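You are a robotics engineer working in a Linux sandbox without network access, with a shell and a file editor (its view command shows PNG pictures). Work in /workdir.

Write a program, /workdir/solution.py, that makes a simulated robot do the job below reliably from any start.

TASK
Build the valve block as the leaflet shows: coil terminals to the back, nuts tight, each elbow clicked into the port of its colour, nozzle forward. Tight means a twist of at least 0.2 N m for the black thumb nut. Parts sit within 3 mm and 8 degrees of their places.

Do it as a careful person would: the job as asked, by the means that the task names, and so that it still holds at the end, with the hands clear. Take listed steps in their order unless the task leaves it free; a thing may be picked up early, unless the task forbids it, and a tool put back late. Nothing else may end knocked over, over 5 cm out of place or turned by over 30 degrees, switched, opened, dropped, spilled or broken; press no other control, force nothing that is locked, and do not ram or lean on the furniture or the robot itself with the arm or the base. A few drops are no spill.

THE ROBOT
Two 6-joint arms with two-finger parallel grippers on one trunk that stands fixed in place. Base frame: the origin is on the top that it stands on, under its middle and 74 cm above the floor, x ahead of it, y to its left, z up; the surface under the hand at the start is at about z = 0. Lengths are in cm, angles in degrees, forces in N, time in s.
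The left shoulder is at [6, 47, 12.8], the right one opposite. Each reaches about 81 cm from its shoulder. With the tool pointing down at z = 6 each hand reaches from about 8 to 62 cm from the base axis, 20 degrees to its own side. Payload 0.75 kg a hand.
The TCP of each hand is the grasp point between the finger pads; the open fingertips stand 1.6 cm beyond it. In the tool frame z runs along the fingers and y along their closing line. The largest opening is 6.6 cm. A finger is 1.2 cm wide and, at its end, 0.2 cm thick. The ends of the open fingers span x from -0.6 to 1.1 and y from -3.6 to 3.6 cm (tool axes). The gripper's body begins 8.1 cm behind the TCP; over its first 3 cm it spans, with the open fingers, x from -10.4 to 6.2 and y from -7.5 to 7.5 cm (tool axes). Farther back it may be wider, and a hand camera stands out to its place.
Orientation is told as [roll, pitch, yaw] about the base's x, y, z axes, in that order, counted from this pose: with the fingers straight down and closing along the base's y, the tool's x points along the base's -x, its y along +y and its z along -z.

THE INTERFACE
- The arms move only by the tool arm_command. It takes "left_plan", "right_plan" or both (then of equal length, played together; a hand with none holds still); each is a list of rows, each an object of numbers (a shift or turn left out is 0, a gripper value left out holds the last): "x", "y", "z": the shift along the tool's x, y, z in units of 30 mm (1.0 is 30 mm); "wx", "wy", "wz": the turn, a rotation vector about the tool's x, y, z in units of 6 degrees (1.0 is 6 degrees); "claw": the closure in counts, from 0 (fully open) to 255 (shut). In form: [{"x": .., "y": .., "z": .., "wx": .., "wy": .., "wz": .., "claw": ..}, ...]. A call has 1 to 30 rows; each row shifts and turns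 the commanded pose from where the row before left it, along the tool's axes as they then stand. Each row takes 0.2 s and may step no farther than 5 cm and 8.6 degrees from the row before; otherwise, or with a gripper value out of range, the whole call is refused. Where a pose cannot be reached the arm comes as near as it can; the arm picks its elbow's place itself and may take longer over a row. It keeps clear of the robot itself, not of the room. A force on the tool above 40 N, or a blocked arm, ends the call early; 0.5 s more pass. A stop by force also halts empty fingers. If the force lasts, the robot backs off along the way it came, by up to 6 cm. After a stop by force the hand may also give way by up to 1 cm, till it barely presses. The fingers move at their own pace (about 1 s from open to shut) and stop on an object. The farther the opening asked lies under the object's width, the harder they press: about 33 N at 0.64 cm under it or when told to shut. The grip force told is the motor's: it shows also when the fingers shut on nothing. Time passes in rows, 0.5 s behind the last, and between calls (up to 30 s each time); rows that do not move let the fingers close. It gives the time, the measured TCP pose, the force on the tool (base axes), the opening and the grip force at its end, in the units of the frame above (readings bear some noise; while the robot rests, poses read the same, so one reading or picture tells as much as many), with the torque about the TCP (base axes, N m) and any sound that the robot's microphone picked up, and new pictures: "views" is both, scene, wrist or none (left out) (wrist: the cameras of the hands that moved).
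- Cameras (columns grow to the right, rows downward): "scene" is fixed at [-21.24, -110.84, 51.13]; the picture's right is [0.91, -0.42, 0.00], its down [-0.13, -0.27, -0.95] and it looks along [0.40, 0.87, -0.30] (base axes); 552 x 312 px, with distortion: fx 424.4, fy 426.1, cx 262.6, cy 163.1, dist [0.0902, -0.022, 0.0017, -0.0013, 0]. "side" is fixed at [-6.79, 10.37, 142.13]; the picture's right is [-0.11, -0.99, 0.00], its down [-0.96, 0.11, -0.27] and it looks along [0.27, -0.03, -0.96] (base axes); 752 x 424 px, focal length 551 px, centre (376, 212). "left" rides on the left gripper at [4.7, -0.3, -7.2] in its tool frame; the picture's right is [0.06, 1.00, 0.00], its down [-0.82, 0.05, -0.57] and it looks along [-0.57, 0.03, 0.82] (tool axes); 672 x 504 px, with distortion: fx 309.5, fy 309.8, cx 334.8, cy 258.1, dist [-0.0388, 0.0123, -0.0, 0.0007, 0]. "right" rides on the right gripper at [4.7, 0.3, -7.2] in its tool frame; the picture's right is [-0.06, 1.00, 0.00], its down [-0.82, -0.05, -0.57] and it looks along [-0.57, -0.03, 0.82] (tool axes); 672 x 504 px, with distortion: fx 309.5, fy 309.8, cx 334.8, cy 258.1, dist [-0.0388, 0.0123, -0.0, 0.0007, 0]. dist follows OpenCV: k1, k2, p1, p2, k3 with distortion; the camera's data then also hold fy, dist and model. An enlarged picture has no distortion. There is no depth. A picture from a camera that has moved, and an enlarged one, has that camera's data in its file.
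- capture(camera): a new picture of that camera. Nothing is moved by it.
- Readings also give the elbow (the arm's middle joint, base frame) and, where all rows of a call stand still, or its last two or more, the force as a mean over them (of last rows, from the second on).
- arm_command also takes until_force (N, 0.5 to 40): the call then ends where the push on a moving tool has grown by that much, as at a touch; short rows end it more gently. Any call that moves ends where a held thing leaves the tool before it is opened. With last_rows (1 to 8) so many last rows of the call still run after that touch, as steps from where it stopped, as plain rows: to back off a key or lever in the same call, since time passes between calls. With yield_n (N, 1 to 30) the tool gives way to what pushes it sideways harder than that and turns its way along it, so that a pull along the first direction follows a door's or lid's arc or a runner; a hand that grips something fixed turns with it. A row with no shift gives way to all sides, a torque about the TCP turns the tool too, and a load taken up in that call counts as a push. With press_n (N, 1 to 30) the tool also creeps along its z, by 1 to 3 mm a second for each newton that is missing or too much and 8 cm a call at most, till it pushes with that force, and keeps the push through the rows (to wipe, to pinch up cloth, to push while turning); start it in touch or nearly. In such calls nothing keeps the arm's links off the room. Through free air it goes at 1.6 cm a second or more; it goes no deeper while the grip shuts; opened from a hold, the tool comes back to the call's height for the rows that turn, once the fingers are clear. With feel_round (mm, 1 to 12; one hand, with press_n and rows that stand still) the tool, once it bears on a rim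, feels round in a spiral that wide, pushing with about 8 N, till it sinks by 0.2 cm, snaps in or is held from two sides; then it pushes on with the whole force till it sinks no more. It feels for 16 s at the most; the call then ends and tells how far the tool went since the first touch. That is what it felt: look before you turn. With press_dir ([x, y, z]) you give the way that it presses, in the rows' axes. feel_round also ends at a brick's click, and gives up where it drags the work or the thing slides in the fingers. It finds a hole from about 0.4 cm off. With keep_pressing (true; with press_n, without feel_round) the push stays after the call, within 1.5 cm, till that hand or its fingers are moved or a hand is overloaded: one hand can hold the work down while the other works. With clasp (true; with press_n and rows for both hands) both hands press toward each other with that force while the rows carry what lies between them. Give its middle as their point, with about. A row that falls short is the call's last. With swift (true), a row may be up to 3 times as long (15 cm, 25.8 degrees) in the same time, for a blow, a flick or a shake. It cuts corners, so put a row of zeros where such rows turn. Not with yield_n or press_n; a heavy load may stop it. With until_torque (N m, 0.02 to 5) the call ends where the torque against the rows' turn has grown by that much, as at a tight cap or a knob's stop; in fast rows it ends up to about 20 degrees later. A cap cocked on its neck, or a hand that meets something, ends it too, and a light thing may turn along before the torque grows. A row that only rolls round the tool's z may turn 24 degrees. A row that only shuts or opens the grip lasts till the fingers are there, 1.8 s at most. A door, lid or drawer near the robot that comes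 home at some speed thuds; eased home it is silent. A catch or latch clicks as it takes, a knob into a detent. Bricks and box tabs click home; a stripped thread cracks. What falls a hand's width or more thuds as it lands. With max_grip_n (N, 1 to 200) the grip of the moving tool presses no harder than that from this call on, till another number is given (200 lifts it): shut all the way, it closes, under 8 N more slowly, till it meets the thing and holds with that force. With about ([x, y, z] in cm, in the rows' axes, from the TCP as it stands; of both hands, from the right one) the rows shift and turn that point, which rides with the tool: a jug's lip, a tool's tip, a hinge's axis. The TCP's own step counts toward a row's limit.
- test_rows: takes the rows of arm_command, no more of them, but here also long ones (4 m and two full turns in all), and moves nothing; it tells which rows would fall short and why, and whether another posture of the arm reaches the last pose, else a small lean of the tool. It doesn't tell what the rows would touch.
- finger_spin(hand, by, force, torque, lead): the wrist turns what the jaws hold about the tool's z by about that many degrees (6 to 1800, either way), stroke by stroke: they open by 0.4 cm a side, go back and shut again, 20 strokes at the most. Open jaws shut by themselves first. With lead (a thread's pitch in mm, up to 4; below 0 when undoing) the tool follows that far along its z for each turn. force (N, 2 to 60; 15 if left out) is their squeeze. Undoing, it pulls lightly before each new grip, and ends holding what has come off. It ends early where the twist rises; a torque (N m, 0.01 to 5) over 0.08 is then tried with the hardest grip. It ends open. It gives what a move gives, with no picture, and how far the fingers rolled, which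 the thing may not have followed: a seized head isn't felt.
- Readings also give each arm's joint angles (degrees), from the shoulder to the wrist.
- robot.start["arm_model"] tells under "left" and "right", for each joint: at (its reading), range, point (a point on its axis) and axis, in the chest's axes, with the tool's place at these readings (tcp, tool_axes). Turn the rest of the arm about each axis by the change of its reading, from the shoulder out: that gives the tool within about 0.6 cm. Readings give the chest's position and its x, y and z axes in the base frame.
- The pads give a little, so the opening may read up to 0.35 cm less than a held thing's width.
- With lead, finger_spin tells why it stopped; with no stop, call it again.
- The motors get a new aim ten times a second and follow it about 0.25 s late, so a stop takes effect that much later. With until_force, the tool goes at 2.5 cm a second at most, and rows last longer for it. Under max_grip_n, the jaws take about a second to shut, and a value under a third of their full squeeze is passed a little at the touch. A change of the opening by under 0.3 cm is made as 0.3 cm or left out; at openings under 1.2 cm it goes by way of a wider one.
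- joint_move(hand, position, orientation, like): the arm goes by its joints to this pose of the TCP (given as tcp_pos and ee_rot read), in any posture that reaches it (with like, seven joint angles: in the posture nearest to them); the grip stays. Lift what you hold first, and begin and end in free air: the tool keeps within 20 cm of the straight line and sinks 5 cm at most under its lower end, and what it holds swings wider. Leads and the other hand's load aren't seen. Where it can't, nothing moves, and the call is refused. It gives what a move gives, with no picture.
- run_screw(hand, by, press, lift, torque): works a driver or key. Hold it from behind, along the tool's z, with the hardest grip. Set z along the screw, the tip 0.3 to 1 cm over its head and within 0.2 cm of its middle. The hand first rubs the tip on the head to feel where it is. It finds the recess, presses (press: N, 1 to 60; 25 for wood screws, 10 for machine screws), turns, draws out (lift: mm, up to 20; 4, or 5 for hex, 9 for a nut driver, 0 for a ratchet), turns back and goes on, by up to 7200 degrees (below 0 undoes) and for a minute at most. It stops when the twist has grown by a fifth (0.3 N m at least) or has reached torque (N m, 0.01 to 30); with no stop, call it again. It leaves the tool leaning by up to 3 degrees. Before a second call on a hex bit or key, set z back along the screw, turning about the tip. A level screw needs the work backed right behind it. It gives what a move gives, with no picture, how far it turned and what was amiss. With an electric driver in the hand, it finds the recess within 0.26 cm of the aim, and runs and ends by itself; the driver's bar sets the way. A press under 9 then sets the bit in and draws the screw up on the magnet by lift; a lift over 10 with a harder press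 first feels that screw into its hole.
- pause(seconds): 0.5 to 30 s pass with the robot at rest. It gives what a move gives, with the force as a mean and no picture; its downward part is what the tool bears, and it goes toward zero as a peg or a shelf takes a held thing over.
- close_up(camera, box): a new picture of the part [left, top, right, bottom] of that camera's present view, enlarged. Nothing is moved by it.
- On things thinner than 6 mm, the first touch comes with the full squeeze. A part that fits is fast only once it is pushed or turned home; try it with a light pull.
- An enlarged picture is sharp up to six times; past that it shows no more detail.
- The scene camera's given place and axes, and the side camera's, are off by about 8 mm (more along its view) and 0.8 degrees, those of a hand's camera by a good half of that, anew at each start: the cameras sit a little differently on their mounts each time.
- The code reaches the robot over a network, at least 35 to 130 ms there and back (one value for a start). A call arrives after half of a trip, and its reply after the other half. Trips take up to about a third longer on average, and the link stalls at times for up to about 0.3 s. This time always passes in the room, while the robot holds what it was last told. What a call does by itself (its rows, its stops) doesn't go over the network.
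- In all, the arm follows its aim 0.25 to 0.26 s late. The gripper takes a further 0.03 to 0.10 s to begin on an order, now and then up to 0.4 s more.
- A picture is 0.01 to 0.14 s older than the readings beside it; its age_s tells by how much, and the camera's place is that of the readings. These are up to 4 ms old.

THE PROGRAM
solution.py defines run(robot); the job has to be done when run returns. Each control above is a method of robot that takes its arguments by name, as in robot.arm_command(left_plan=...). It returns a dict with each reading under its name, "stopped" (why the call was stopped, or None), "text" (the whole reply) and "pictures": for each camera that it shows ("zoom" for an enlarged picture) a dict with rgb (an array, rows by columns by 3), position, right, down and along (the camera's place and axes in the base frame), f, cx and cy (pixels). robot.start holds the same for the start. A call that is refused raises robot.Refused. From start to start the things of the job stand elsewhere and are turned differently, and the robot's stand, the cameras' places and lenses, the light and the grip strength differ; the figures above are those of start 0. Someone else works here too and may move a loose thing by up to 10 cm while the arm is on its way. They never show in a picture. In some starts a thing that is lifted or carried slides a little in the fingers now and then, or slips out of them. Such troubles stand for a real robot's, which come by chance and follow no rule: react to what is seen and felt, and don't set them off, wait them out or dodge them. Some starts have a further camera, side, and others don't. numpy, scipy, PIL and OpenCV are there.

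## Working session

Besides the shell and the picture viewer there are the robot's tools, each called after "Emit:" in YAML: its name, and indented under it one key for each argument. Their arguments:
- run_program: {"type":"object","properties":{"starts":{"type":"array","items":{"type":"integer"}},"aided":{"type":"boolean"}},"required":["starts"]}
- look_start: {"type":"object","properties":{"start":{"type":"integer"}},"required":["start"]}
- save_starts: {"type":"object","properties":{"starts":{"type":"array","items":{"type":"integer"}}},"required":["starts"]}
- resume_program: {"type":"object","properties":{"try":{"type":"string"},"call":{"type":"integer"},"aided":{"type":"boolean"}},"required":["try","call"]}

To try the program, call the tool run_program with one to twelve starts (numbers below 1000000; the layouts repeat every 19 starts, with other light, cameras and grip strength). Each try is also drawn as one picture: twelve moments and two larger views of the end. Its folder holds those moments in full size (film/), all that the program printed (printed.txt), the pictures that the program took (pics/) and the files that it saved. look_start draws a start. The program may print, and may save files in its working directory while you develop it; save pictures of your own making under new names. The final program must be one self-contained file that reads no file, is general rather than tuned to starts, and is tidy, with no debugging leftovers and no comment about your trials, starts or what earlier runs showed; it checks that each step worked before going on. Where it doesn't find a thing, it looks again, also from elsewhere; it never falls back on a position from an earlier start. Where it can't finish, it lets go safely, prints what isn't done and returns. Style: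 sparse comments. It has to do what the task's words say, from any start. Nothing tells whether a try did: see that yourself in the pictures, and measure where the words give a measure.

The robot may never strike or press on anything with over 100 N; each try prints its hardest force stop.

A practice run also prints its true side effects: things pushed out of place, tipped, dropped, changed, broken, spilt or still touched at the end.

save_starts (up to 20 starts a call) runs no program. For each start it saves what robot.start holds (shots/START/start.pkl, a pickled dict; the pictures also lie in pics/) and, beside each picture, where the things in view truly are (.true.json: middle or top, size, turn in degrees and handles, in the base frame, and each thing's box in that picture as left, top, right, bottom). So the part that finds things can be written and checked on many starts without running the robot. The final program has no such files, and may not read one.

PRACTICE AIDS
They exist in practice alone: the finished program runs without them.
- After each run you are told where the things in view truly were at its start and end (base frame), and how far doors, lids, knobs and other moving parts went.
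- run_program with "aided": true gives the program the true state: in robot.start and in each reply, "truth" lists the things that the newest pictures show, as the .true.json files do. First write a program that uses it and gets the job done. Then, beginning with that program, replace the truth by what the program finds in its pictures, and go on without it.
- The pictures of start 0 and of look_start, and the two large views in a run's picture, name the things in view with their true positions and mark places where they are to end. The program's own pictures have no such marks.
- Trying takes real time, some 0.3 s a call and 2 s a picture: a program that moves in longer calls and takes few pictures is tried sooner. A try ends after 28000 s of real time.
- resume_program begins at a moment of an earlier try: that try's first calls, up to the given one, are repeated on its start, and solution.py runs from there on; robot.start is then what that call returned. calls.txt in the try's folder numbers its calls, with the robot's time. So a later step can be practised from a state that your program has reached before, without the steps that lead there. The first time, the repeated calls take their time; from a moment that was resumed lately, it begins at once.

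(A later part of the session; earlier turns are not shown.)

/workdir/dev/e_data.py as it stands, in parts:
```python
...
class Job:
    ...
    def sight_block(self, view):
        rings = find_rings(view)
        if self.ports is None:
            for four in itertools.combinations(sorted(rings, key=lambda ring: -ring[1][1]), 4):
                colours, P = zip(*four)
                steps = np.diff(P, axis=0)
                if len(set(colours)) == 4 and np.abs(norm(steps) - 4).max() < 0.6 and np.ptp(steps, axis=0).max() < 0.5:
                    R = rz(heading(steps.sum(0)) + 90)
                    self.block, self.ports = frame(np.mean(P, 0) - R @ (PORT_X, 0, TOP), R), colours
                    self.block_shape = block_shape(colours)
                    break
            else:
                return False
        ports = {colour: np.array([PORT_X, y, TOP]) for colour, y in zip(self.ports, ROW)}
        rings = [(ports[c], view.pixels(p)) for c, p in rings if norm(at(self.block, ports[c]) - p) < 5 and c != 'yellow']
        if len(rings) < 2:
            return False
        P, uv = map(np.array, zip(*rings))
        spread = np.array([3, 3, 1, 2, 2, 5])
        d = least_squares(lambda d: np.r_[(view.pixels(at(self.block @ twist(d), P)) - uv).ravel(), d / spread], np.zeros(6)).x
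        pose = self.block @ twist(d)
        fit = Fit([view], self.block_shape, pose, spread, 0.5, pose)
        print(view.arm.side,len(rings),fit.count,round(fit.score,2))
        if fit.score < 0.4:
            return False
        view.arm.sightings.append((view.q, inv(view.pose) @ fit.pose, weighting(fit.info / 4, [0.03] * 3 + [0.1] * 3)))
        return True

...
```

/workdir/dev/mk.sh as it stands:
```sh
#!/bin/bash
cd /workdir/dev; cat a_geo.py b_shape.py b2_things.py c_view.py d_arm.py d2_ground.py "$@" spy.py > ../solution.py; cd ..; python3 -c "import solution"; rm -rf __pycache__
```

Emit:
run_program:
  starts: [1,2,3,4,5,6,7,8,9]

```text
start 1: the program ran to its end; ended at 126 s after 91 calls; force stops 0; side effects: none; picture: runs/015_start1/film.png
truly, at the start (base frame, cm): valve plunger middle [26.5, 33.8, 1.4], turned -108.0 degrees; valve coil middle [25.3, 18.4, 1.4], turned -55.0 degrees; valve plunger middle [30.5, 39.3, 1.4], turned 126.0 degrees; valve coil middle [31.3, 15.9, 1.4], turned -78.0 degrees; valve plunger middle [15.7, 8.2, 1.4], turned 39.0 degrees; valve coil middle [23.6, 27.7, 1.4], turned 110.0 degrees; valve plunger middle [21.3, 22.9, 1.4], turned 137.0 degrees; valve coil middle [12.1, 33.2, 1.4], turned 133.0 degrees; clamp bar middle [21.4, -1.9, 0.5], turned -97.0 degrees; red hose elbow middle [50.0, -24.5, 0.8], turned -163.0 degrees; yellow hose elbow middle [28.2, -18.5, 0.8], turned 64.0 degrees; green hose elbow middle [29.3, -39.4, 0.8], turned 141.0 degrees; blue hose elbow middle [46.0, -31.2, 0.8], turned 111.0 degrees; black thumb nut middle [31.2, -26.2, 0.8], turned -132.0 degrees; black thumb nut middle [23.0, -22.1, 0.8], turned -179.0 degrees; air manifold middle [31.4,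 0.0, 4.6], turned -90.0 degrees
truly, at the end (base frame, cm): valve plunger middle [26.5, 33.8, 1.4], turned -108.0 degrees; valve coil middle [25.3, 18.4, 1.4], turned -55.0 degrees; valve plunger middle [30.5, 39.3, 1.4], turned 126.0 degrees; valve coil middle [31.3, 15.9, 1.4], turned -78.0 degrees; valve plunger middle [15.7, 8.2, 1.4], turned 39.0 degrees; valve coil middle [23.6, 27.7, 1.4], turned 110.0 degrees; valve plunger middle [21.3, 22.9, 1.4], turned 137.0 degrees; valve coil middle [12.1, 33.2, 1.4], turned 133.0 degrees; clamp bar middle [21.4, -1.9, 0.5], turned -97.0 degrees; red hose elbow middle [50.0, -24.5, 0.8], turned -163.0 degrees; yellow hose elbow middle [28.2, -18.5, 0.8], turned 64.0 degrees; green hose elbow middle [29.3, -39.4, 0.8], turned 141.0 degrees; blue hose elbow middle [46.0, -31.2, 0.8], turned 111.0 degrees; black thumb nut middle [31.2, -26.2, 0.8], turned -132.0 degrees; black thumb nut middle [23.0, -22.1, 0.8], turned -179.0 degrees; air fitting middle [48.2, 52.2, 1.2], turned -94.0 degrees
left 3 510 0.77
left 2 370 0.89
right 3 458 0.83
right 2 385 0.78
left 3 481 0.86
left 2 497 0.91
left 2 503 0.89
left 3 494 0.88
left 3 382 0.95
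left 2 403 0.92
[-0.    0.07  0.14  0.09 -2.06 -1.5   0.07 -0.   -0.27  0.42  0.23 -0.07  0.16  0.07  0.    0.   -0.    0.04 -0.08 -0.  ] [31.8  -0.09  0.  ] 0.07
right 3 511 0.88
right 3 536 0.9
right 2 471 0.88
right 3 473 0.86
right 3 457 0.92
right 2 429 0.92
[-0.1  -0.22 -0.16  0.35  0.29 -0.96  0.1  -0.01  0.36  0.1  -0.35 -0.06 -0.04 -0.18  0.74 -0.15 -0.04  0.03  0.07 -0.  ] [31.8  -0.09  0.  ] 0.07

start 2: the program ran to its end; ended at 130 s after 91 calls; force stops 0; side effects: none; picture: runs/015_start2/film.png
truly, at the start (base frame, cm): valve plunger middle [24.6, 10.4, 1.4], turned 168.0 degrees; valve coil middle [34.9, -11.0, 1.4], turned -54.0 degrees; valve plunger middle [20.2, 16.3, 1.4], turned 32.0 degrees; valve coil middle [9.2, 16.4, 1.4], turned -28.0 degrees; valve plunger middle [49.2, 13.3, 1.4], turned 25.0 degrees; valve coil middle [21.9, 5.6, 1.4], turned -63.0 degrees; valve plunger middle [13.7, 12.9, 1.4], turned -172.0 degrees; valve coil middle [18.2, 32.0, 1.4], turned -63.0 degrees; clamp bar middle [15.5, -14.6, 0.5], turned -103.0 degrees; red hose elbow middle [29.2, -55.3, 0.8], turned -174.0 degrees; yellow hose elbow middle [34.5, -20.7, 0.8], turned 69.0 degrees; green hose elbow middle [20.4, -52.2, 0.8], turned 118.0 degrees; blue hose elbow middle [41.4, -37.6, 0.8], turned 42.0 degrees; black thumb nut middle [2.1, -11.4, 0.8], turned 26.0 degrees; black thumb nut middle [21.8, -32.4, 0.8], turned 87.0 degrees; air fitting middle [43.2, 42.2, 1.2], turned -94.0 degrees
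truly, at the end (base frame, cm): valve plunger middle [24.6, 10.4, 1.4], turned 168.0 degrees; valve coil middle [34.9, -11.0, 1.4], turned -54.0 degrees; valve plunger middle [20.2, 16.3, 1.4], turned 32.0 degrees; valve coil middle [9.2, 16.4, 1.4], turned -28.0 degrees; valve plunger middle [49.2, 13.3, 1.4], turned 25.0 degrees; valve coil middle [21.9, 5.6, 1.4], turned -63.0 degrees; valve plunger middle [13.7, 12.9, 1.4], turned -172.0 degrees; valve coil middle [18.2, 32.0, 1.4], turned -63.0 degrees; clamp bar middle [15.5, -14.6, 0.5], turned -103.0 degrees; red hose elbow middle [29.2, -55.3, 0.8], turned -174.0 degrees; yellow hose elbow middle [34.5, -20.7, 0.8], turned 69.0 degrees; green hose elbow middle [20.4, -52.2, 0.8], turned 118.0 degrees; blue hose elbow middle [41.4, -37.6, 0.8], turned 42.0 degrees; black thumb nut middle [2.1, -11.4, 0.8], turned 26.0 degrees; black thumb nut middle [21.8, -32.4, 0.8], turned 87.0 degrees; air fitting middle [43.2, 42.2, 1.2], turned -94.0 degrees
left 3 482 0.87
right 3 527 0.79
right 3 509 0.84
left 3 488 0.92
left 2 478 0.89
left 2 457 0.9
left 3 507 0.88
left 3 494 0.9
left 3 421 0.96
[ 0.   -0.41  0.26 -0.01 -1.88 -1.41  0.05  0.01 -0.34 -0.05 -0.38  0.13 -0.18 -0.15  0.   -0.   -0.02 -0.01  0.05  0.  ] [ 26.64 -10.02   0.  ] 0.32
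right 3 474 0.88
right 3 543 0.9
right 2 530 0.88
right 3 472 0.88
right 3 449 0.93
right 2 459 0.89
[ 0.3  -0.04  0.21  0.15  0.89  0.54 -0.12  0.07 -0.29  0.03  0.42  0.09 -0.17 -0.01  1.23 -0.2   0.02  0.02  0.07  0.01] [ 26.64 -10.02   0.  ] 0.32

start 3: the program ran to its end; ended at 129 s after 91 calls; force stops 0; side effects: none; picture: runs/015_start3/film.png
truly, at the start (base frame, cm): valve plunger middle [42.4, 28.8, 1.4], turned -81.0 degrees; valve coil middle [49.4, 19.6, 1.4], turned -127.0 degrees; valve plunger middle [53.3, 41.0, 1.4], turned -23.0 degrees; valve coil middle [38.6, 34.8, 1.4], turned -4.0 degrees; valve plunger middle [31.3, 29.0, 1.4], turned 172.0 degrees; valve coil middle [38.1, 27.2, 1.4], turned 130.0 degrees; valve plunger middle [17.5, 18.5, 1.4], turned -102.0 degrees; valve coil middle [27.9, 36.9, 1.4], turned -19.0 degrees; clamp bar middle [27.4, 13.6, 0.5], turned -108.0 degrees; red hose elbow middle [43.6, -34.1, 0.8], turned 86.0 degrees; yellow hose elbow middle [30.8, -19.8, 0.8], turned 28.0 degrees; green hose elbow middle [53.1, -20.9, 0.8], turned -142.0 degrees; blue hose elbow middle [39.2, -11.6, 0.8], turned -59.0 degrees; black thumb nut middle [23.6, -2.1, 0.8], turned -142.0 degrees; black thumb nut middle [38.6, -19.1, 0.8], turned -71.0 degrees; air manifold middle [41.4, 10.0, 4.6], turned -90.0 degrees
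truly, at the end (base frame, cm): valve plunger middle [42.4, 28.8, 1.4], turned -81.0 degrees; valve coil middle [49.4, 19.6, 1.4], turned -127.0 degrees; valve plunger middle [53.3, 41.0, 1.4], turned -23.0 degrees; valve coil middle [38.6, 34.8, 1.4], turned -4.0 degrees; valve plunger middle [31.3, 29.0, 1.4], turned 172.0 degrees; valve coil middle [38.1, 27.2, 1.4], turned 130.0 degrees; valve plunger middle [17.5, 18.5, 1.4], turned -102.0 degrees; valve coil middle [27.9, 36.9, 1.4], turned -19.0 degrees; clamp bar middle [27.4, 13.6, 0.5], turned -108.0 degrees; red hose elbow middle [43.6, -34.1, 0.8], turned 86.0 degrees; yellow hose elbow middle [30.8, -19.8, 0.8], turned 28.0 degrees; green hose elbow middle [53.1, -20.9, 0.8], turned -142.0 degrees; blue hose elbow middle [39.2, -11.6, 0.8], turned -59.0 degrees; black thumb nut middle [23.6, -2.1, 0.8], turned -142.0 degrees; black thumb nut middle [38.6, -19.1, 0.8], turned -71.0 degrees; air manifold middle [41.4, 10.0, 4.6], turned -90.0 degrees
left 3 466 0.93
left 3 526 0.83
left 3 370 0.94
left 3 436 0.86
left 3 535 0.9
left 2 520 0.88
left 3 479 0.87
left 3 402 0.93
left 2 434 0.9
[-0.    0.09  0.06 -1.04 -0.46 -2.87 -0.02  0.12 -0.    0.35  0.56 -0.19  0.48  0.14  0.   -0.    0.04  0.03 -0.05 -0.  ] [40.88  9.61  0.  ] -0.33
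right 3 539 0.9
right 2 479 0.89
right 2 501 0.87
right 3 525 0.86
right 3 439 0.93
right 3 416 0.92
[-0.22 -0.27  0.12  0.62  1.4   2.02  0.06 -0.02  0.13  0.06  0.75 -0.04  0.08  0.17  0.25 -0.36 -0.02  0.07  0.11 -0.01] [40.88  9.61  0.  ] -0.33

start 4: the program ran to its end; ended at 126 s after 91 calls; force stops 0; side effects: none; picture: runs/015_start4/film.png
truly, at the start (base frame, cm): valve plunger middle [34.8, 9.8, 1.4], turned 83.0 degrees; valve coil middle [26.6, 23.6, 1.4], turned 97.0 degrees; valve plunger middle [11.6, 32.5, 1.4], turned -173.0 degrees; valve coil middle [19.6, 34.2, 1.4], turned -79.0 degrees; valve plunger middle [27.2, 31.8, 1.4], turned 16.0 degrees; valve coil middle [7.9, 22.6, 1.4], turned -115.0 degrees; valve plunger middle [17.7, 17.5, 1.4], turned -168.0 degrees; valve coil middle [24.6, 41.2, 1.4], turned 16.0 degrees; clamp bar middle [10.3, 4.2, 0.5], turned -99.0 degrees; red hose elbow middle [25.0, -18.5, 0.8], turned -144.0 degrees; yellow hose elbow middle [38.8, -18.5, 0.8], turned 179.0 degrees; green hose elbow middle [44.4, -33.2, 0.8], turned -85.0 degrees; blue hose elbow middle [12.0, -21.6, 0.8], turned -47.0 degrees; black thumb nut middle [4.9, -15.0, 0.8], turned -147.0 degrees; black thumb nut middle [20.5, -12.3, 0.8], turned -59.0 degrees; air manifold middle [26.4, 5.0, 4.6], turned -90.0 degrees
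truly, at the end (base frame, cm): valve plunger middle [34.8, 9.8, 1.4], turned 83.0 degrees; valve coil middle [26.6, 23.6, 1.4], turned 97.0 degrees; valve plunger middle [11.6, 32.5, 1.4], turned -173.0 degrees; valve coil middle [19.6, 34.2, 1.4], turned -79.0 degrees; valve plunger middle [27.2, 31.8, 1.4], turned 16.0 degrees; valve coil middle [7.9, 22.6, 1.4], turned -115.0 degrees; valve plunger middle [17.7, 17.5, 1.4], turned -168.0 degrees; valve coil middle [24.6, 41.2, 1.4], turned 16.0 degrees; clamp bar middle [10.3, 4.2, 0.5], turned -99.0 degrees; red hose elbow middle [25.0, -18.5, 0.8], turned -144.0 degrees; yellow hose elbow middle [38.8, -18.5, 0.8], turned 179.0 degrees; green hose elbow middle [44.4, -33.2, 0.8], turned -85.0 degrees; blue hose elbow middle [12.0, -21.6, 0.8], turned -47.0 degrees; black thumb nut middle [4.9, -15.0, 0.8], turned -147.0 degrees; black thumb nut middle [20.5, -12.3, 0.8], turned -59.0 degrees; hex bolt middle [46.5, -46.7, 0.9], turned -89.0 degrees
left 3 525 0.81
left 2 429 0.83
right 3 504 0.89
left 3 502 0.77
left 2 510 0.9
left 2 527 0.85
left 3 487 0.85
left 3 424 0.9
left 2 424 0.89
[-0.    0.02 -0.01 -0.76 -1.23 -0.24 -0.01 -0.05  0.32  0.35  0.02 -0.18  0.18  0.04  0.   -0.   -0.05 -0.03  0.07 -0.  ] [26.15  4.86  0.  ] -0.13
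right 3 526 0.86
right 2 515 0.9
right 2 499 0.87
right 3 496 0.85
right 3 504 0.92
right 3 438 0.89
[ 0.39  0.39  0.07 -1.53  0.06  1.54 -0.06 -0.04  0.18 -0.27 -0.45 -0.11 -0.14 -0.03  0.1   0.07  0.01 -0.03 -0.06  0.01] [26.15  4.86  0.  ] -0.13

start 5: the program ran to its end; ended at 125 s after 91 calls; force stops 0; side effects: none; picture: runs/015_start5/film.png
truly, at the start (base frame, cm): valve plunger middle [39.7, 38.0, 1.4], turned 118.0 degrees; valve coil middle [17.7, 13.8, 1.4], turned 175.0 degrees; valve plunger middle [33.0, 18.8, 1.4], turned 83.0 degrees; valve coil middle [22.9, 20.9, 1.4], turned -107.0 degrees; valve plunger middle [44.3, 31.7, 1.4], turned 67.0 degrees; valve coil middle [13.0, 22.7, 1.4], turned -112.0 degrees; valve plunger middle [26.6, 26.7, 1.4], turned -78.0 degrees; valve coil middle [19.7, 35.6, 1.4], turned -82.0 degrees; clamp bar middle [35.2, 5.3, 0.5], turned -86.0 degrees; red hose elbow middle [38.7, -36.3, 0.8], turned 170.0 degrees; yellow hose elbow middle [42.9, -22.6, 0.8], turned 72.0 degrees; green hose elbow middle [32.5, -12.1, 1.0], turned 90.0 degrees; blue hose elbow middle [28.5, -25.8, 0.8], turned -34.0 degrees; black thumb nut middle [9.6, -1.7, 0.8], turned 81.0 degrees; black thumb nut middle [13.2, -19.8, 0.8], turned 85.0 degrees; air manifold middle [26.4, 5.0, 4.6], turned -90.0 degrees
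truly, at the end (base frame, cm): valve plunger middle [39.7, 38.0, 1.4], turned 118.0 degrees; valve coil middle [17.7, 13.8, 1.4], turned 175.0 degrees; valve plunger middle [33.0, 18.8, 1.4], turned 83.0 degrees; valve coil middle [22.9, 20.9, 1.4], turned -107.0 degrees; valve plunger middle [44.3, 31.7, 1.4], turned 67.0 degrees; valve coil middle [13.0, 22.7, 1.4], turned -112.0 degrees; valve plunger middle [26.6, 26.7, 1.4], turned -78.0 degrees; valve coil middle [19.7, 35.6, 1.4], turned -82.0 degrees; clamp bar middle [35.2, 5.3, 0.5], turned -86.0 degrees; red hose elbow middle [38.7, -36.3, 0.8], turned 170.0 degrees; yellow hose elbow middle [42.9, -22.6, 0.8], turned 72.0 degrees; green hose elbow middle [32.5, -12.1, 1.0], turned 90.0 degrees; blue hose elbow middle [28.5, -25.8, 0.8], turned -34.0 degrees; black thumb nut middle [9.6, -1.7, 0.8], turned 81.0 degrees; black thumb nut middle [13.2, -19.8, 0.8], turned 85.0 degrees; hex bolt middle [46.5, -46.7, 0.9], turned -89.0 degrees
left 3 527 0.82
left 2 412 0.86
right 3 517 0.92
left 3 464 0.89
left 2 521 0.9
left 2 498 0.88
left 3 472 0.88
left 3 428 0.95
left 2 436 0.91
[-0.   -0.38  0.25 -0.44  3.54  4.51 -0.04 -0.04  0.18  0.37  0.23  0.07 -0.17  0.16  0.   -0.   -0.02 -0.05  0.11  0.  ] [24.76  4.66  0.  ] 0.09
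right 3 506 0.88
right 2 462 0.92
right 2 471 0.9
right 3 494 0.86
right 3 485 0.92
right 3 421 0.93
[ 0.05  0.3  -0.04  0.29 -0.46  3.11  0.01 -0.01  0.06  0.29 -0.27 -0.24  0.05  0.24 -1.39 -0.39  0.04 -0.05 -0.12  0.  ] [24.76  4.66  0.  ] 0.09

start 6: the program ran to its end; ended at 131 s after 88 calls; force stops 0; side effects: none; picture: runs/015_start6/film.png
truly, at the start (base frame, cm): valve plunger middle [17.5, 12.4, 1.4], turned -20.0 degrees; valve coil middle [14.1, 22.3, 1.4], turned 161.0 degrees; valve plunger middle [25.6, 40.1, 1.4], turned 142.0 degrees; valve coil middle [20.0, 36.4, 1.4], turned -105.0 degrees; valve plunger middle [34.4, -0.7, 1.4], turned -117.0 degrees; valve coil middle [5.7, 23.6, 1.4], turned -149.0 degrees; valve plunger middle [37.2, 18.3, 1.4], turned 13.0 degrees; valve coil middle [10.5, 33.5, 1.4], turned 5.0 degrees; clamp bar middle [10.8, 6.5, 0.5], turned 88.0 degrees; red hose elbow middle [46.7, -15.4, 0.8], turned 74.0 degrees; yellow hose elbow middle [39.0, -13.6, 0.8], turned 139.0 degrees; green hose elbow middle [28.6, -21.7, 0.8], turned -50.0 degrees; blue hose elbow middle [37.0, 7.3, 0.8], turned 55.0 degrees; black thumb nut middle [17.8, -2.3, 0.8], turned 51.0 degrees; black thumb nut middle [38.8, -27.1, 0.8], turned 104.0 degrees; air manifold middle [26.4, 10.0, 4.6], turned -90.0 degrees
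truly, at the end (base frame, cm): valve plunger middle [17.5, 12.4, 1.4], turned -20.0 degrees; valve coil middle [14.1, 22.3, 1.4], turned 161.0 degrees; valve plunger middle [25.6, 40.1, 1.4], turned 142.0 degrees; valve coil middle [20.0, 36.4, 1.4], turned -105.0 degrees; valve plunger middle [34.4, -0.7, 1.4], turned -117.0 degrees; valve coil middle [5.7, 23.6, 1.4], turned -149.0 degrees; valve plunger middle [37.2, 18.3, 1.4], turned 13.0 degrees; valve coil middle [10.5, 33.5, 1.4], turned 5.0 degrees; clamp bar middle [10.8, 6.5, 0.5], turned 88.0 degrees; red hose elbow middle [46.7, -15.4, 0.8], turned 74.0 degrees; yellow hose elbow middle [39.0, -13.6, 0.8], turned 139.0 degrees; green hose elbow middle [28.6, -21.7, 0.8], turned -50.0 degrees; blue hose elbow middle [37.0, 7.3, 0.8], turned 55.0 degrees; black thumb nut middle [17.8, -2.3, 0.8], turned 51.0 degrees; black thumb nut middle [38.8, -27.1, 0.8], turned 104.0 degrees; hex bolt middle [46.5, -41.7, 0.9], turned -89.0 degrees
left 3 529 0.84
left 3 530 0.88
right 2 372 0.87
left 3 505 0.9
left 2 539 0.93
left 2 507 0.87
left 3 472 0.89
left 3 483 0.91
left 2 449 0.93
[ 0.    0.19  0.1   3.4   0.75  1.36 -0.01 -0.03  0.26 -0.07 -0.06  0.11 -0.36 -0.22  0.   -0.   -0.01 -0.    0.02  0.  ] [26.4  10.54  0.  ] 1.2
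right 3 472 0.83
right 2 467 0.83
right 2 438 0.88
right 3 502 0.85
right 3 432 0.91
skip -20
[ 0.34  0.22 -0.52  1.77  2.95  1.42  0.06 -0.05  0.43  0.37  0.39  0.28  0.07  0.05  2.   -0.09  0.03  0.02  0.1   0.01] [26.4  10.54  0.  ] 1.2

start 7: the program ran to its end; ended at 130 s after 91 calls; force stops 0; side effects: none; picture: runs/015_start7/film.png
truly, at the start (base frame, cm): valve plunger middle [43.6, 8.8, 1.4], turned -122.0 degrees; valve coil middle [42.9, -1.4, 1.4], turned -153.0 degrees; valve plunger middle [21.8, 25.5, 1.4], turned -55.0 degrees; valve coil middle [28.3, 20.1, 1.4], turned -168.0 degrees; valve plunger middle [22.5, 12.9, 1.4], turned -66.0 degrees; valve coil middle [12.6, 8.8, 1.4], turned -46.0 degrees; valve plunger middle [23.1, 7.6, 1.4], turned -22.0 degrees; valve coil middle [18.9, 34.1, 1.4], turned 19.0 degrees; clamp bar middle [19.0, -3.3, 0.5], turned -93.0 degrees; red hose elbow middle [10.9, -29.0, 0.8], turned -144.0 degrees; yellow hose elbow middle [28.8, -36.7, 0.8], turned 16.0 degrees; green hose elbow middle [43.8, -35.9, 0.8], turned 144.0 degrees; blue hose elbow middle [25.2, -19.0, 0.8], turned -113.0 degrees; black thumb nut middle [32.7, -17.8, 0.8], turned -169.0 degrees; black thumb nut middle [24.1, -5.4, 0.8], turned 104.0 degrees; air manifold middle [31.4, 0.0, 4.6], turned -90.0 degrees
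truly, at the end (base frame, cm): valve plunger middle [43.6, 8.8, 1.4], turned -122.0 degrees; valve coil middle [42.9, -1.4, 1.4], turned -153.0 degrees; valve plunger middle [21.8, 25.5, 1.4], turned -55.0 degrees; valve coil middle [28.3, 20.1, 1.4], turned -168.0 degrees; valve plunger middle [22.5, 12.9, 1.4], turned -66.0 degrees; valve coil middle [12.6, 8.8, 1.4], turned -46.0 degrees; valve plunger middle [23.1, 7.6, 1.4], turned -22.0 degrees; valve coil middle [18.9, 34.1, 1.4], turned 19.0 degrees; clamp bar middle [19.0, -3.3, 0.5], turned -93.0 degrees; red hose elbow middle [10.9, -29.0, 0.8], turned -144.0 degrees; yellow hose elbow middle [28.8, -36.7, 0.8], turned 16.0 degrees; green hose elbow middle [43.8, -35.9, 0.8], turned 144.0 degrees; blue hose elbow middle [25.2, -19.0, 0.8], turned -113.0 degrees; black thumb nut middle [32.7, -17.8, 0.8], turned -169.0 degrees; black thumb nut middle [24.1, -5.4, 0.8], turned 104.0 degrees; air fitting middle [48.2, 52.2, 1.2], turned -94.0 degrees
left 3 518 0.87
right 3 448 0.77
right 2 385 0.76
left 3 499 0.93
left 2 526 0.91
left 2 499 0.89
left 3 472 0.89
left 3 513 0.89
left 3 447 0.94
[-0.    0.31 -0.2   0.36  1.88 -2.89 -0.03 -0.09 -0.11 -0.27 -0.11  0.19  0.36  0.07  0.    0.   -0.06 -0.01  0.05 -0.  ] [30.47  0.02  0.  ] 0.11
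right 3 534 0.73
right 2 522 0.84
right 2 516 0.87
right 3 500 0.81
right 3 481 0.86
right 2 438 0.88
[-0.27  0.25 -0.16  1.77 -0.86 -0.83 -0.11 -0.06 -0.63  0.29 -1.02  0.35 -0.2  -0.06 -0.71 -0.28  0.04  0.02  0.09 -0.01] [30.47  0.02  0.  ] 0.11

start 8: the program ran to its end; ended at 133 s after 91 calls; force stops 0; side effects: none; picture: runs/015_start8/film.png
truly, at the start (base frame, cm): valve plunger middle [12.4, 23.7, 1.4], turned -88.0 degrees; valve coil middle [27.0, 12.6, 1.4], turned 178.0 degrees; valve plunger middle [14.6, 13.4, 1.4], turned 50.0 degrees; valve coil middle [24.0, 20.6, 1.4], turned -109.0 degrees; valve plunger middle [17.9, 24.8, 1.4], turned 51.0 degrees; valve coil middle [8.3, 15.5, 1.4], turned 151.0 degrees; valve plunger middle [35.9, 0.4, 1.4], turned 41.0 degrees; valve coil middle [19.8, 30.2, 1.4], turned 6.0 degrees; clamp bar middle [11.9, -0.7, 0.5], turned -102.0 degrees; red hose elbow middle [28.3, -23.6, 0.8], turned 141.0 degrees; yellow hose elbow middle [39.7, -34.5, 0.8], turned -81.0 degrees; green hose elbow middle [19.0, -4.9, 0.8], turned -54.0 degrees; blue hose elbow middle [34.1, -18.0, 0.8], turned -160.0 degrees; black thumb nut middle [23.4, -36.3, 0.8], turned -58.0 degrees; black thumb nut middle [-2.0, -28.5, 0.8], turned -147.0 degrees; leaflet middle [50.5, -6.8, 13.3], turned -87.0 degrees
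truly, at the end (base frame, cm): valve plunger middle [12.4, 23.7, 1.4], turned -88.0 degrees; valve coil middle [27.0, 12.6, 1.4], turned 178.0 degrees; valve plunger middle [14.6, 13.4, 1.4], turned 50.0 degrees; valve coil middle [24.0, 20.6, 1.4], turned -109.0 degrees; valve plunger middle [17.9, 24.8, 1.4], turned 51.0 degrees; valve coil middle [8.3, 15.5, 1.4], turned 151.0 degrees; valve plunger middle [35.9, 0.4, 1.4], turned 41.0 degrees; valve coil middle [19.8, 30.2, 1.4], turned 6.0 degrees; clamp bar middle [11.9, -0.7, 0.5], turned -102.0 degrees; red hose elbow middle [28.3, -23.6, 0.8], turned 141.0 degrees; yellow hose elbow middle [39.7, -34.5, 0.8], turned -81.0 degrees; green hose elbow middle [19.0, -4.9, 0.8], turned -54.0 degrees; blue hose elbow middle [34.1, -18.0, 0.8], turned -160.0 degrees; black thumb nut middle [23.4, -36.3, 0.8], turned -58.0 degrees; black thumb nut middle [-2.0, -28.5, 0.8], turned -147.0 degrees; air fitting middle [43.2, 47.2, 1.2], turned -94.0 degrees
left 3 518 0.8
right 3 527 0.82
right 3 538 0.85
left 3 538 0.8
left 2 452 0.89
left 2 454 0.89
left 3 491 0.88
left 3 517 0.86
left 3 424 0.86
[-0.   -0.29 -0.01 -3.21  3.23  2.58  0.12  0.01  0.38  0.25  0.13 -0.06 -0.2  -0.04 -0.   -0.   -0.02  0.    0.01 -0.  ] [24.23 -5.73  0.  ] -0.53
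right 3 490 0.91
right 2 397 0.93
right 2 475 0.82
right 3 469 0.89
right 3 542 0.87
right 3 428 0.92
[-1.02  0.05 -0.46  2.29 -2.65 -2.72 -0.12 -0.1  -0.22  0.2  -0.63  0.01  0.26  0.04 -3.27 -0.85 -0.1   0.08  0.24 -0.02] [24.23 -5.73  0.  ] -0.53

start 9: the program ran to its end; ended at 126 s after 91 calls; force stops 0; side effects: none; picture: runs/015_start9/film.png
truly, at the start (base frame, cm): valve plunger middle [2.3, 20.7, 1.4], turned 7.0 degrees; valve coil middle [26.8, 11.0, 1.4], turned -29.0 degrees; valve plunger middle [9.1, 16.0, 1.4], turned 90.0 degrees; valve coil middle [36.4, 25.6, 1.4], turned 123.0 degrees; valve plunger middle [17.0, -7.6, 1.4], turned 126.0 degrees; valve coil middle [14.6, 17.4, 1.4], turned 71.0 degrees; valve plunger middle [6.1, -4.8, 1.4], turned 133.0 degrees; valve coil middle [23.4, 20.0, 1.4], turned 61.0 degrees; clamp bar middle [12.8, 0.6, 0.5], turned -88.0 degrees; red hose elbow middle [22.2, -47.1, 0.8], turned -86.0 degrees; yellow hose elbow middle [36.6, -16.0, 0.8], turned -39.0 degrees; green hose elbow middle [21.3, -22.1, 0.8], turned -21.0 degrees; blue hose elbow middle [48.5, -38.3, 0.8], turned 162.0 degrees; black thumb nut middle [20.8, -39.5, 0.8], turned 97.0 degrees; black thumb nut middle [6.5, -11.5, 0.8], turned -88.0 degrees; air manifold middle [26.4, -5.0, 4.6], turned -90.0 degrees
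truly, at the end (base frame, cm): valve plunger middle [2.3, 20.7, 1.4], turned 7.0 degrees; valve coil middle [26.8, 11.0, 1.4], turned -29.0 degrees; valve plunger middle [9.1, 16.0, 1.4], turned 90.0 degrees; valve coil middle [36.4, 25.6, 1.4], turned 123.0 degrees; valve plunger middle [17.0, -7.6, 1.4], turned 126.0 degrees; valve coil middle [14.6, 17.4, 1.4], turned 71.0 degrees; valve plunger middle [6.1, -4.8, 1.4], turned 133.0 degrees; valve coil middle [23.4, 20.0, 1.4], turned 61.0 degrees; clamp bar middle [12.8, 0.6, 0.5], turned -88.0 degrees; red hose elbow middle [22.2, -47.1, 0.8], turned -86.0 degrees; yellow hose elbow middle [36.6, -16.0, 0.8], turned -39.0 degrees; green hose elbow middle [21.3, -22.1, 0.8], turned -21.0 degrees; blue hose elbow middle [48.5, -38.3, 0.8], turned 162.0 degrees; black thumb nut middle [20.8, -39.5, 0.8], turned 97.0 degrees; black thumb nut middle [6.5, -11.5, 0.8], turned -88.0 degrees; air fitting middle [43.2, 47.2, 1.2], turned -94.0 degrees
right 3 530 0.77
right 3 472 0.77
left 3 540 0.83
left 3 521 0.84
left 3 544 0.86
left 2 457 0.81
left 3 429 0.9
left 3 507 0.87
[-0.04  0.98 -0.6   5.05  2.24  1.18 -0.08 -0.02  0.33  0.12  0.25  0.03  0.06  0.05  0.   -0.   -0.04  0.    0.01 -0.  ] [26.79 -4.18  0.  ] 1.81
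right 3 516 0.85
right 2 451 0.89
right 2 456 0.86
right 3 525 0.82
right 3 496 0.88
right 2 392 0.86
[ 2.09  0.65 -0.04 -1.08 -2.79 -0.3  -0.02 -0.02 -0.05  0.06 -0.59  0.14 -0.01 -0.01  1.12  0.19  0.19 -0.06 -0.13  0.05] [26.79 -4.18  0.  ] 1.81
```

View /workdir/start0/pics/000_scene.png

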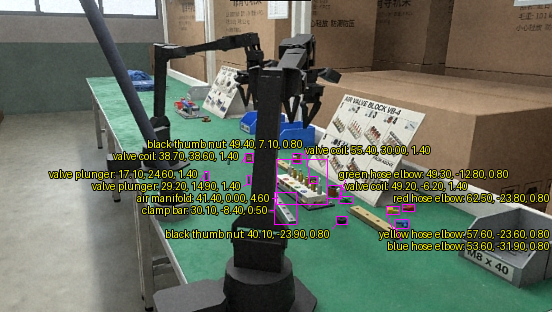

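```bash
cd /workdir/dev; sed -i 's/^        print(view.arm.side,len(rings),fit.count,round(fit.score,2))$//' e_data.py; sed -i 's/^            print(np.round(arm.errors,2),job.block.*$//' e_data.py; ./mk.sh e_data.py; du -sh ../runs; df -h /workdir | tail -1; cat ../shots/0/pics/*left.true.json | head -c 1500; cat ba3.py
```

```text
1013M	../runs
/dev/vda        252G  2.6G   79G   4% /
{"time_s": 0.0, "things": [{"name": "valve plunger", "centre": [29.2, 14.9, 1.4], "size": [1.0, 1.0, 2.7], "yaw": 38.0, "tilt": 0, "foot_top_z": [0.0, 2.7], "box": [295, 64, 308, 78]}, {"name": "valve coil", "centre": [49.2, -6.2, 1.4], "size": [2.8, 3.3, 2.8], "yaw": -152.0, "tilt": 0, "foot_top_z": [0.0, 2.8]}, {"name": "valve plunger", "centre": [48.5, 14.1, 1.4], "size": [1.0, 1.0, 2.7], "yaw": -91.0, "tilt": 0, "foot_top_z": [0.0, 2.7], "box": [278, 239, 288, 256]}, {"name": "valve coil", "centre": [55.4, 30.0, 1.4], "size": [2.8, 3.3, 2.8], "yaw": 125.0, "tilt": 0, "foot_top_z": [0.0, 2.8], "box": [379, 283, 407, 315]}, {"name": "valve plunger", "centre": [29.8, 37.2, 1.4], "size": [1.0, 1.0, 2.7], "yaw": -23.0, "tilt": 0, "foot_top_z": [0.0, 2.7], "box": [514, 107, 537, 123]}, {"name": "valve coil", "centre": [35.8, 22.6, 1.4], "size": [2.8, 3.3, 2.8], "yaw": -157.0, "tilt": 0, "foot_top_z": [0.0, 2.8], "box": [351, 134, 389, 174]}, {"name": "valve plunger", "centre": [17.1, 24.6, 1.4], "size": [1.0, 1.0, 2.7], "yaw": 27.0, "tilt": 0, "foot_top_z": [0.0, 2.7]}, {"name": "valve coil", "centre": [38.7, 38.6, 1.4], "size": [2.8, 3.3, 2.8], "yaw": -12.0, "tilt": 0, "foot_top_z": [0.0, 2.8], "box": [477, 179, 520, 216]}, {"name": "clamp bar", "centre": [30.1, -8.4, 0.5], "size": [21.6, 2.2, 0.9], "yaw": -101.0, "tilt": 0, "foot_top_z": [0.0, 0.9], "box": [-8, 11, 169, 100]}, {"name": "red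 hose elbow", "centre": [62.5, -23.8, 0.8], "size": [1.6, 3.2, 3.3], "yaw": 105.0, "tilfrom vis0 import *
from scipy.optimize import least_squares
import sys;sys.path.append('..')
from lm import grid
np.set_printoptions(precision=3,suppress=True,linewidth=200)
L=pickle.load(open('../runs/007_start1/log.pkl','rb'))
x=np.array([-0.281,0.401,0.273,-0.05,0.157,0.12])
View.dark=0
F=[(l,View(l['pic'])) for l in L if l['tag']=='fing']
l,v=F[0];mount=inv(l['T'])@v.T;print(mount)
mount=mount@frame(x[:3],rot(np.radians(x[3:])));print(mount)
def model(p,w):
    E=[]
    for s in(-1,1):
        A=[p['x0'],s*w/2,p['zt']];B=[p['x1'],s*w/2,p['zt']];B2=[p['x1'],s*(w/2+p['t0']),p['zt']]
        E+=[seg(A,[p['xa'],s*(w/2+p['ya']),-3],30),seg(A,B,8),seg(B,B2,2),seg(B2,[p['xb'],s*(w/2+p['yb']),-3],30)]
    return np.vstack([e[0] for e in E]),np.vstack([e[1] for e in E])
par=dict(x0=-.35,x1=.85,zt=1.6,t0=.2,xa=-1.6,ya=.15,xb=2.1,yb=1.9)
F=[f for f in F if f[0]['op']>1.2]
keys=list(par);d=np.zeros(6);M=inv(mount)
for rng in(14,10,6,4,3,2):
    C=[search(v,nudge(M,d),*model(par,l['op']),rng*l['z']) for l,v in F]
    def f(x):
        p=dict(zip(keys,x[6:]))
        return np.r_[np.concatenate([((v.px(at(nudge(M,x[:6]),model(p,l['op'])[0][ok]))-q[ok])*n[ok]).sum(1) for (l,v),(q,n,ok) in zip(F,C)]),x[:6]*[1e3,0,1e3,0,1e4,0]]
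    r=least_squares(f,np.r_[d,[par[k] for k in keys]],loss='cauchy',f_scale=rng/4);d=r.x[:6];par=dict(zip(keys,r.x[6:]))
print(np.median(np.abs(r.fun)),d,{k:round(float(a),3) for k,a in par.items()})
grid([draw(v,nudge(M,d),model(par,l['op'])[0],k=1)[::-1,::-1] for l,v in F[:6]],'/tmp/a.png',3,.75)
# gripper body by back-projection on plane y=-5
l=[l for l in L if l['tag']=='body'][0];v=View(l['pic']);H=v.rgb.shape[0]
for nm,u in dict(tip=(298,327),d405a=(190,208),d405b=(183,178),d405c=(222,193),d405d=(213,162),cam=(356,234),cam2=(366,222),rail1=(277,222),rail2=(322,222),vl=(272,256),vr=(332,256),motl=(270,122),motr=(310,122),topl=(280,80),topr=(330,75)).items():
    uv=[671-u[0]/.9,(503-u[1]/.9)*H/504];r=l['C'][:3,:3]@v.ray(uv);c=l['C'][:3,3];P=c+r*(-5-c[1])/r[1];print(nm,np.round([22-P[0],16-P[2]],1))
```

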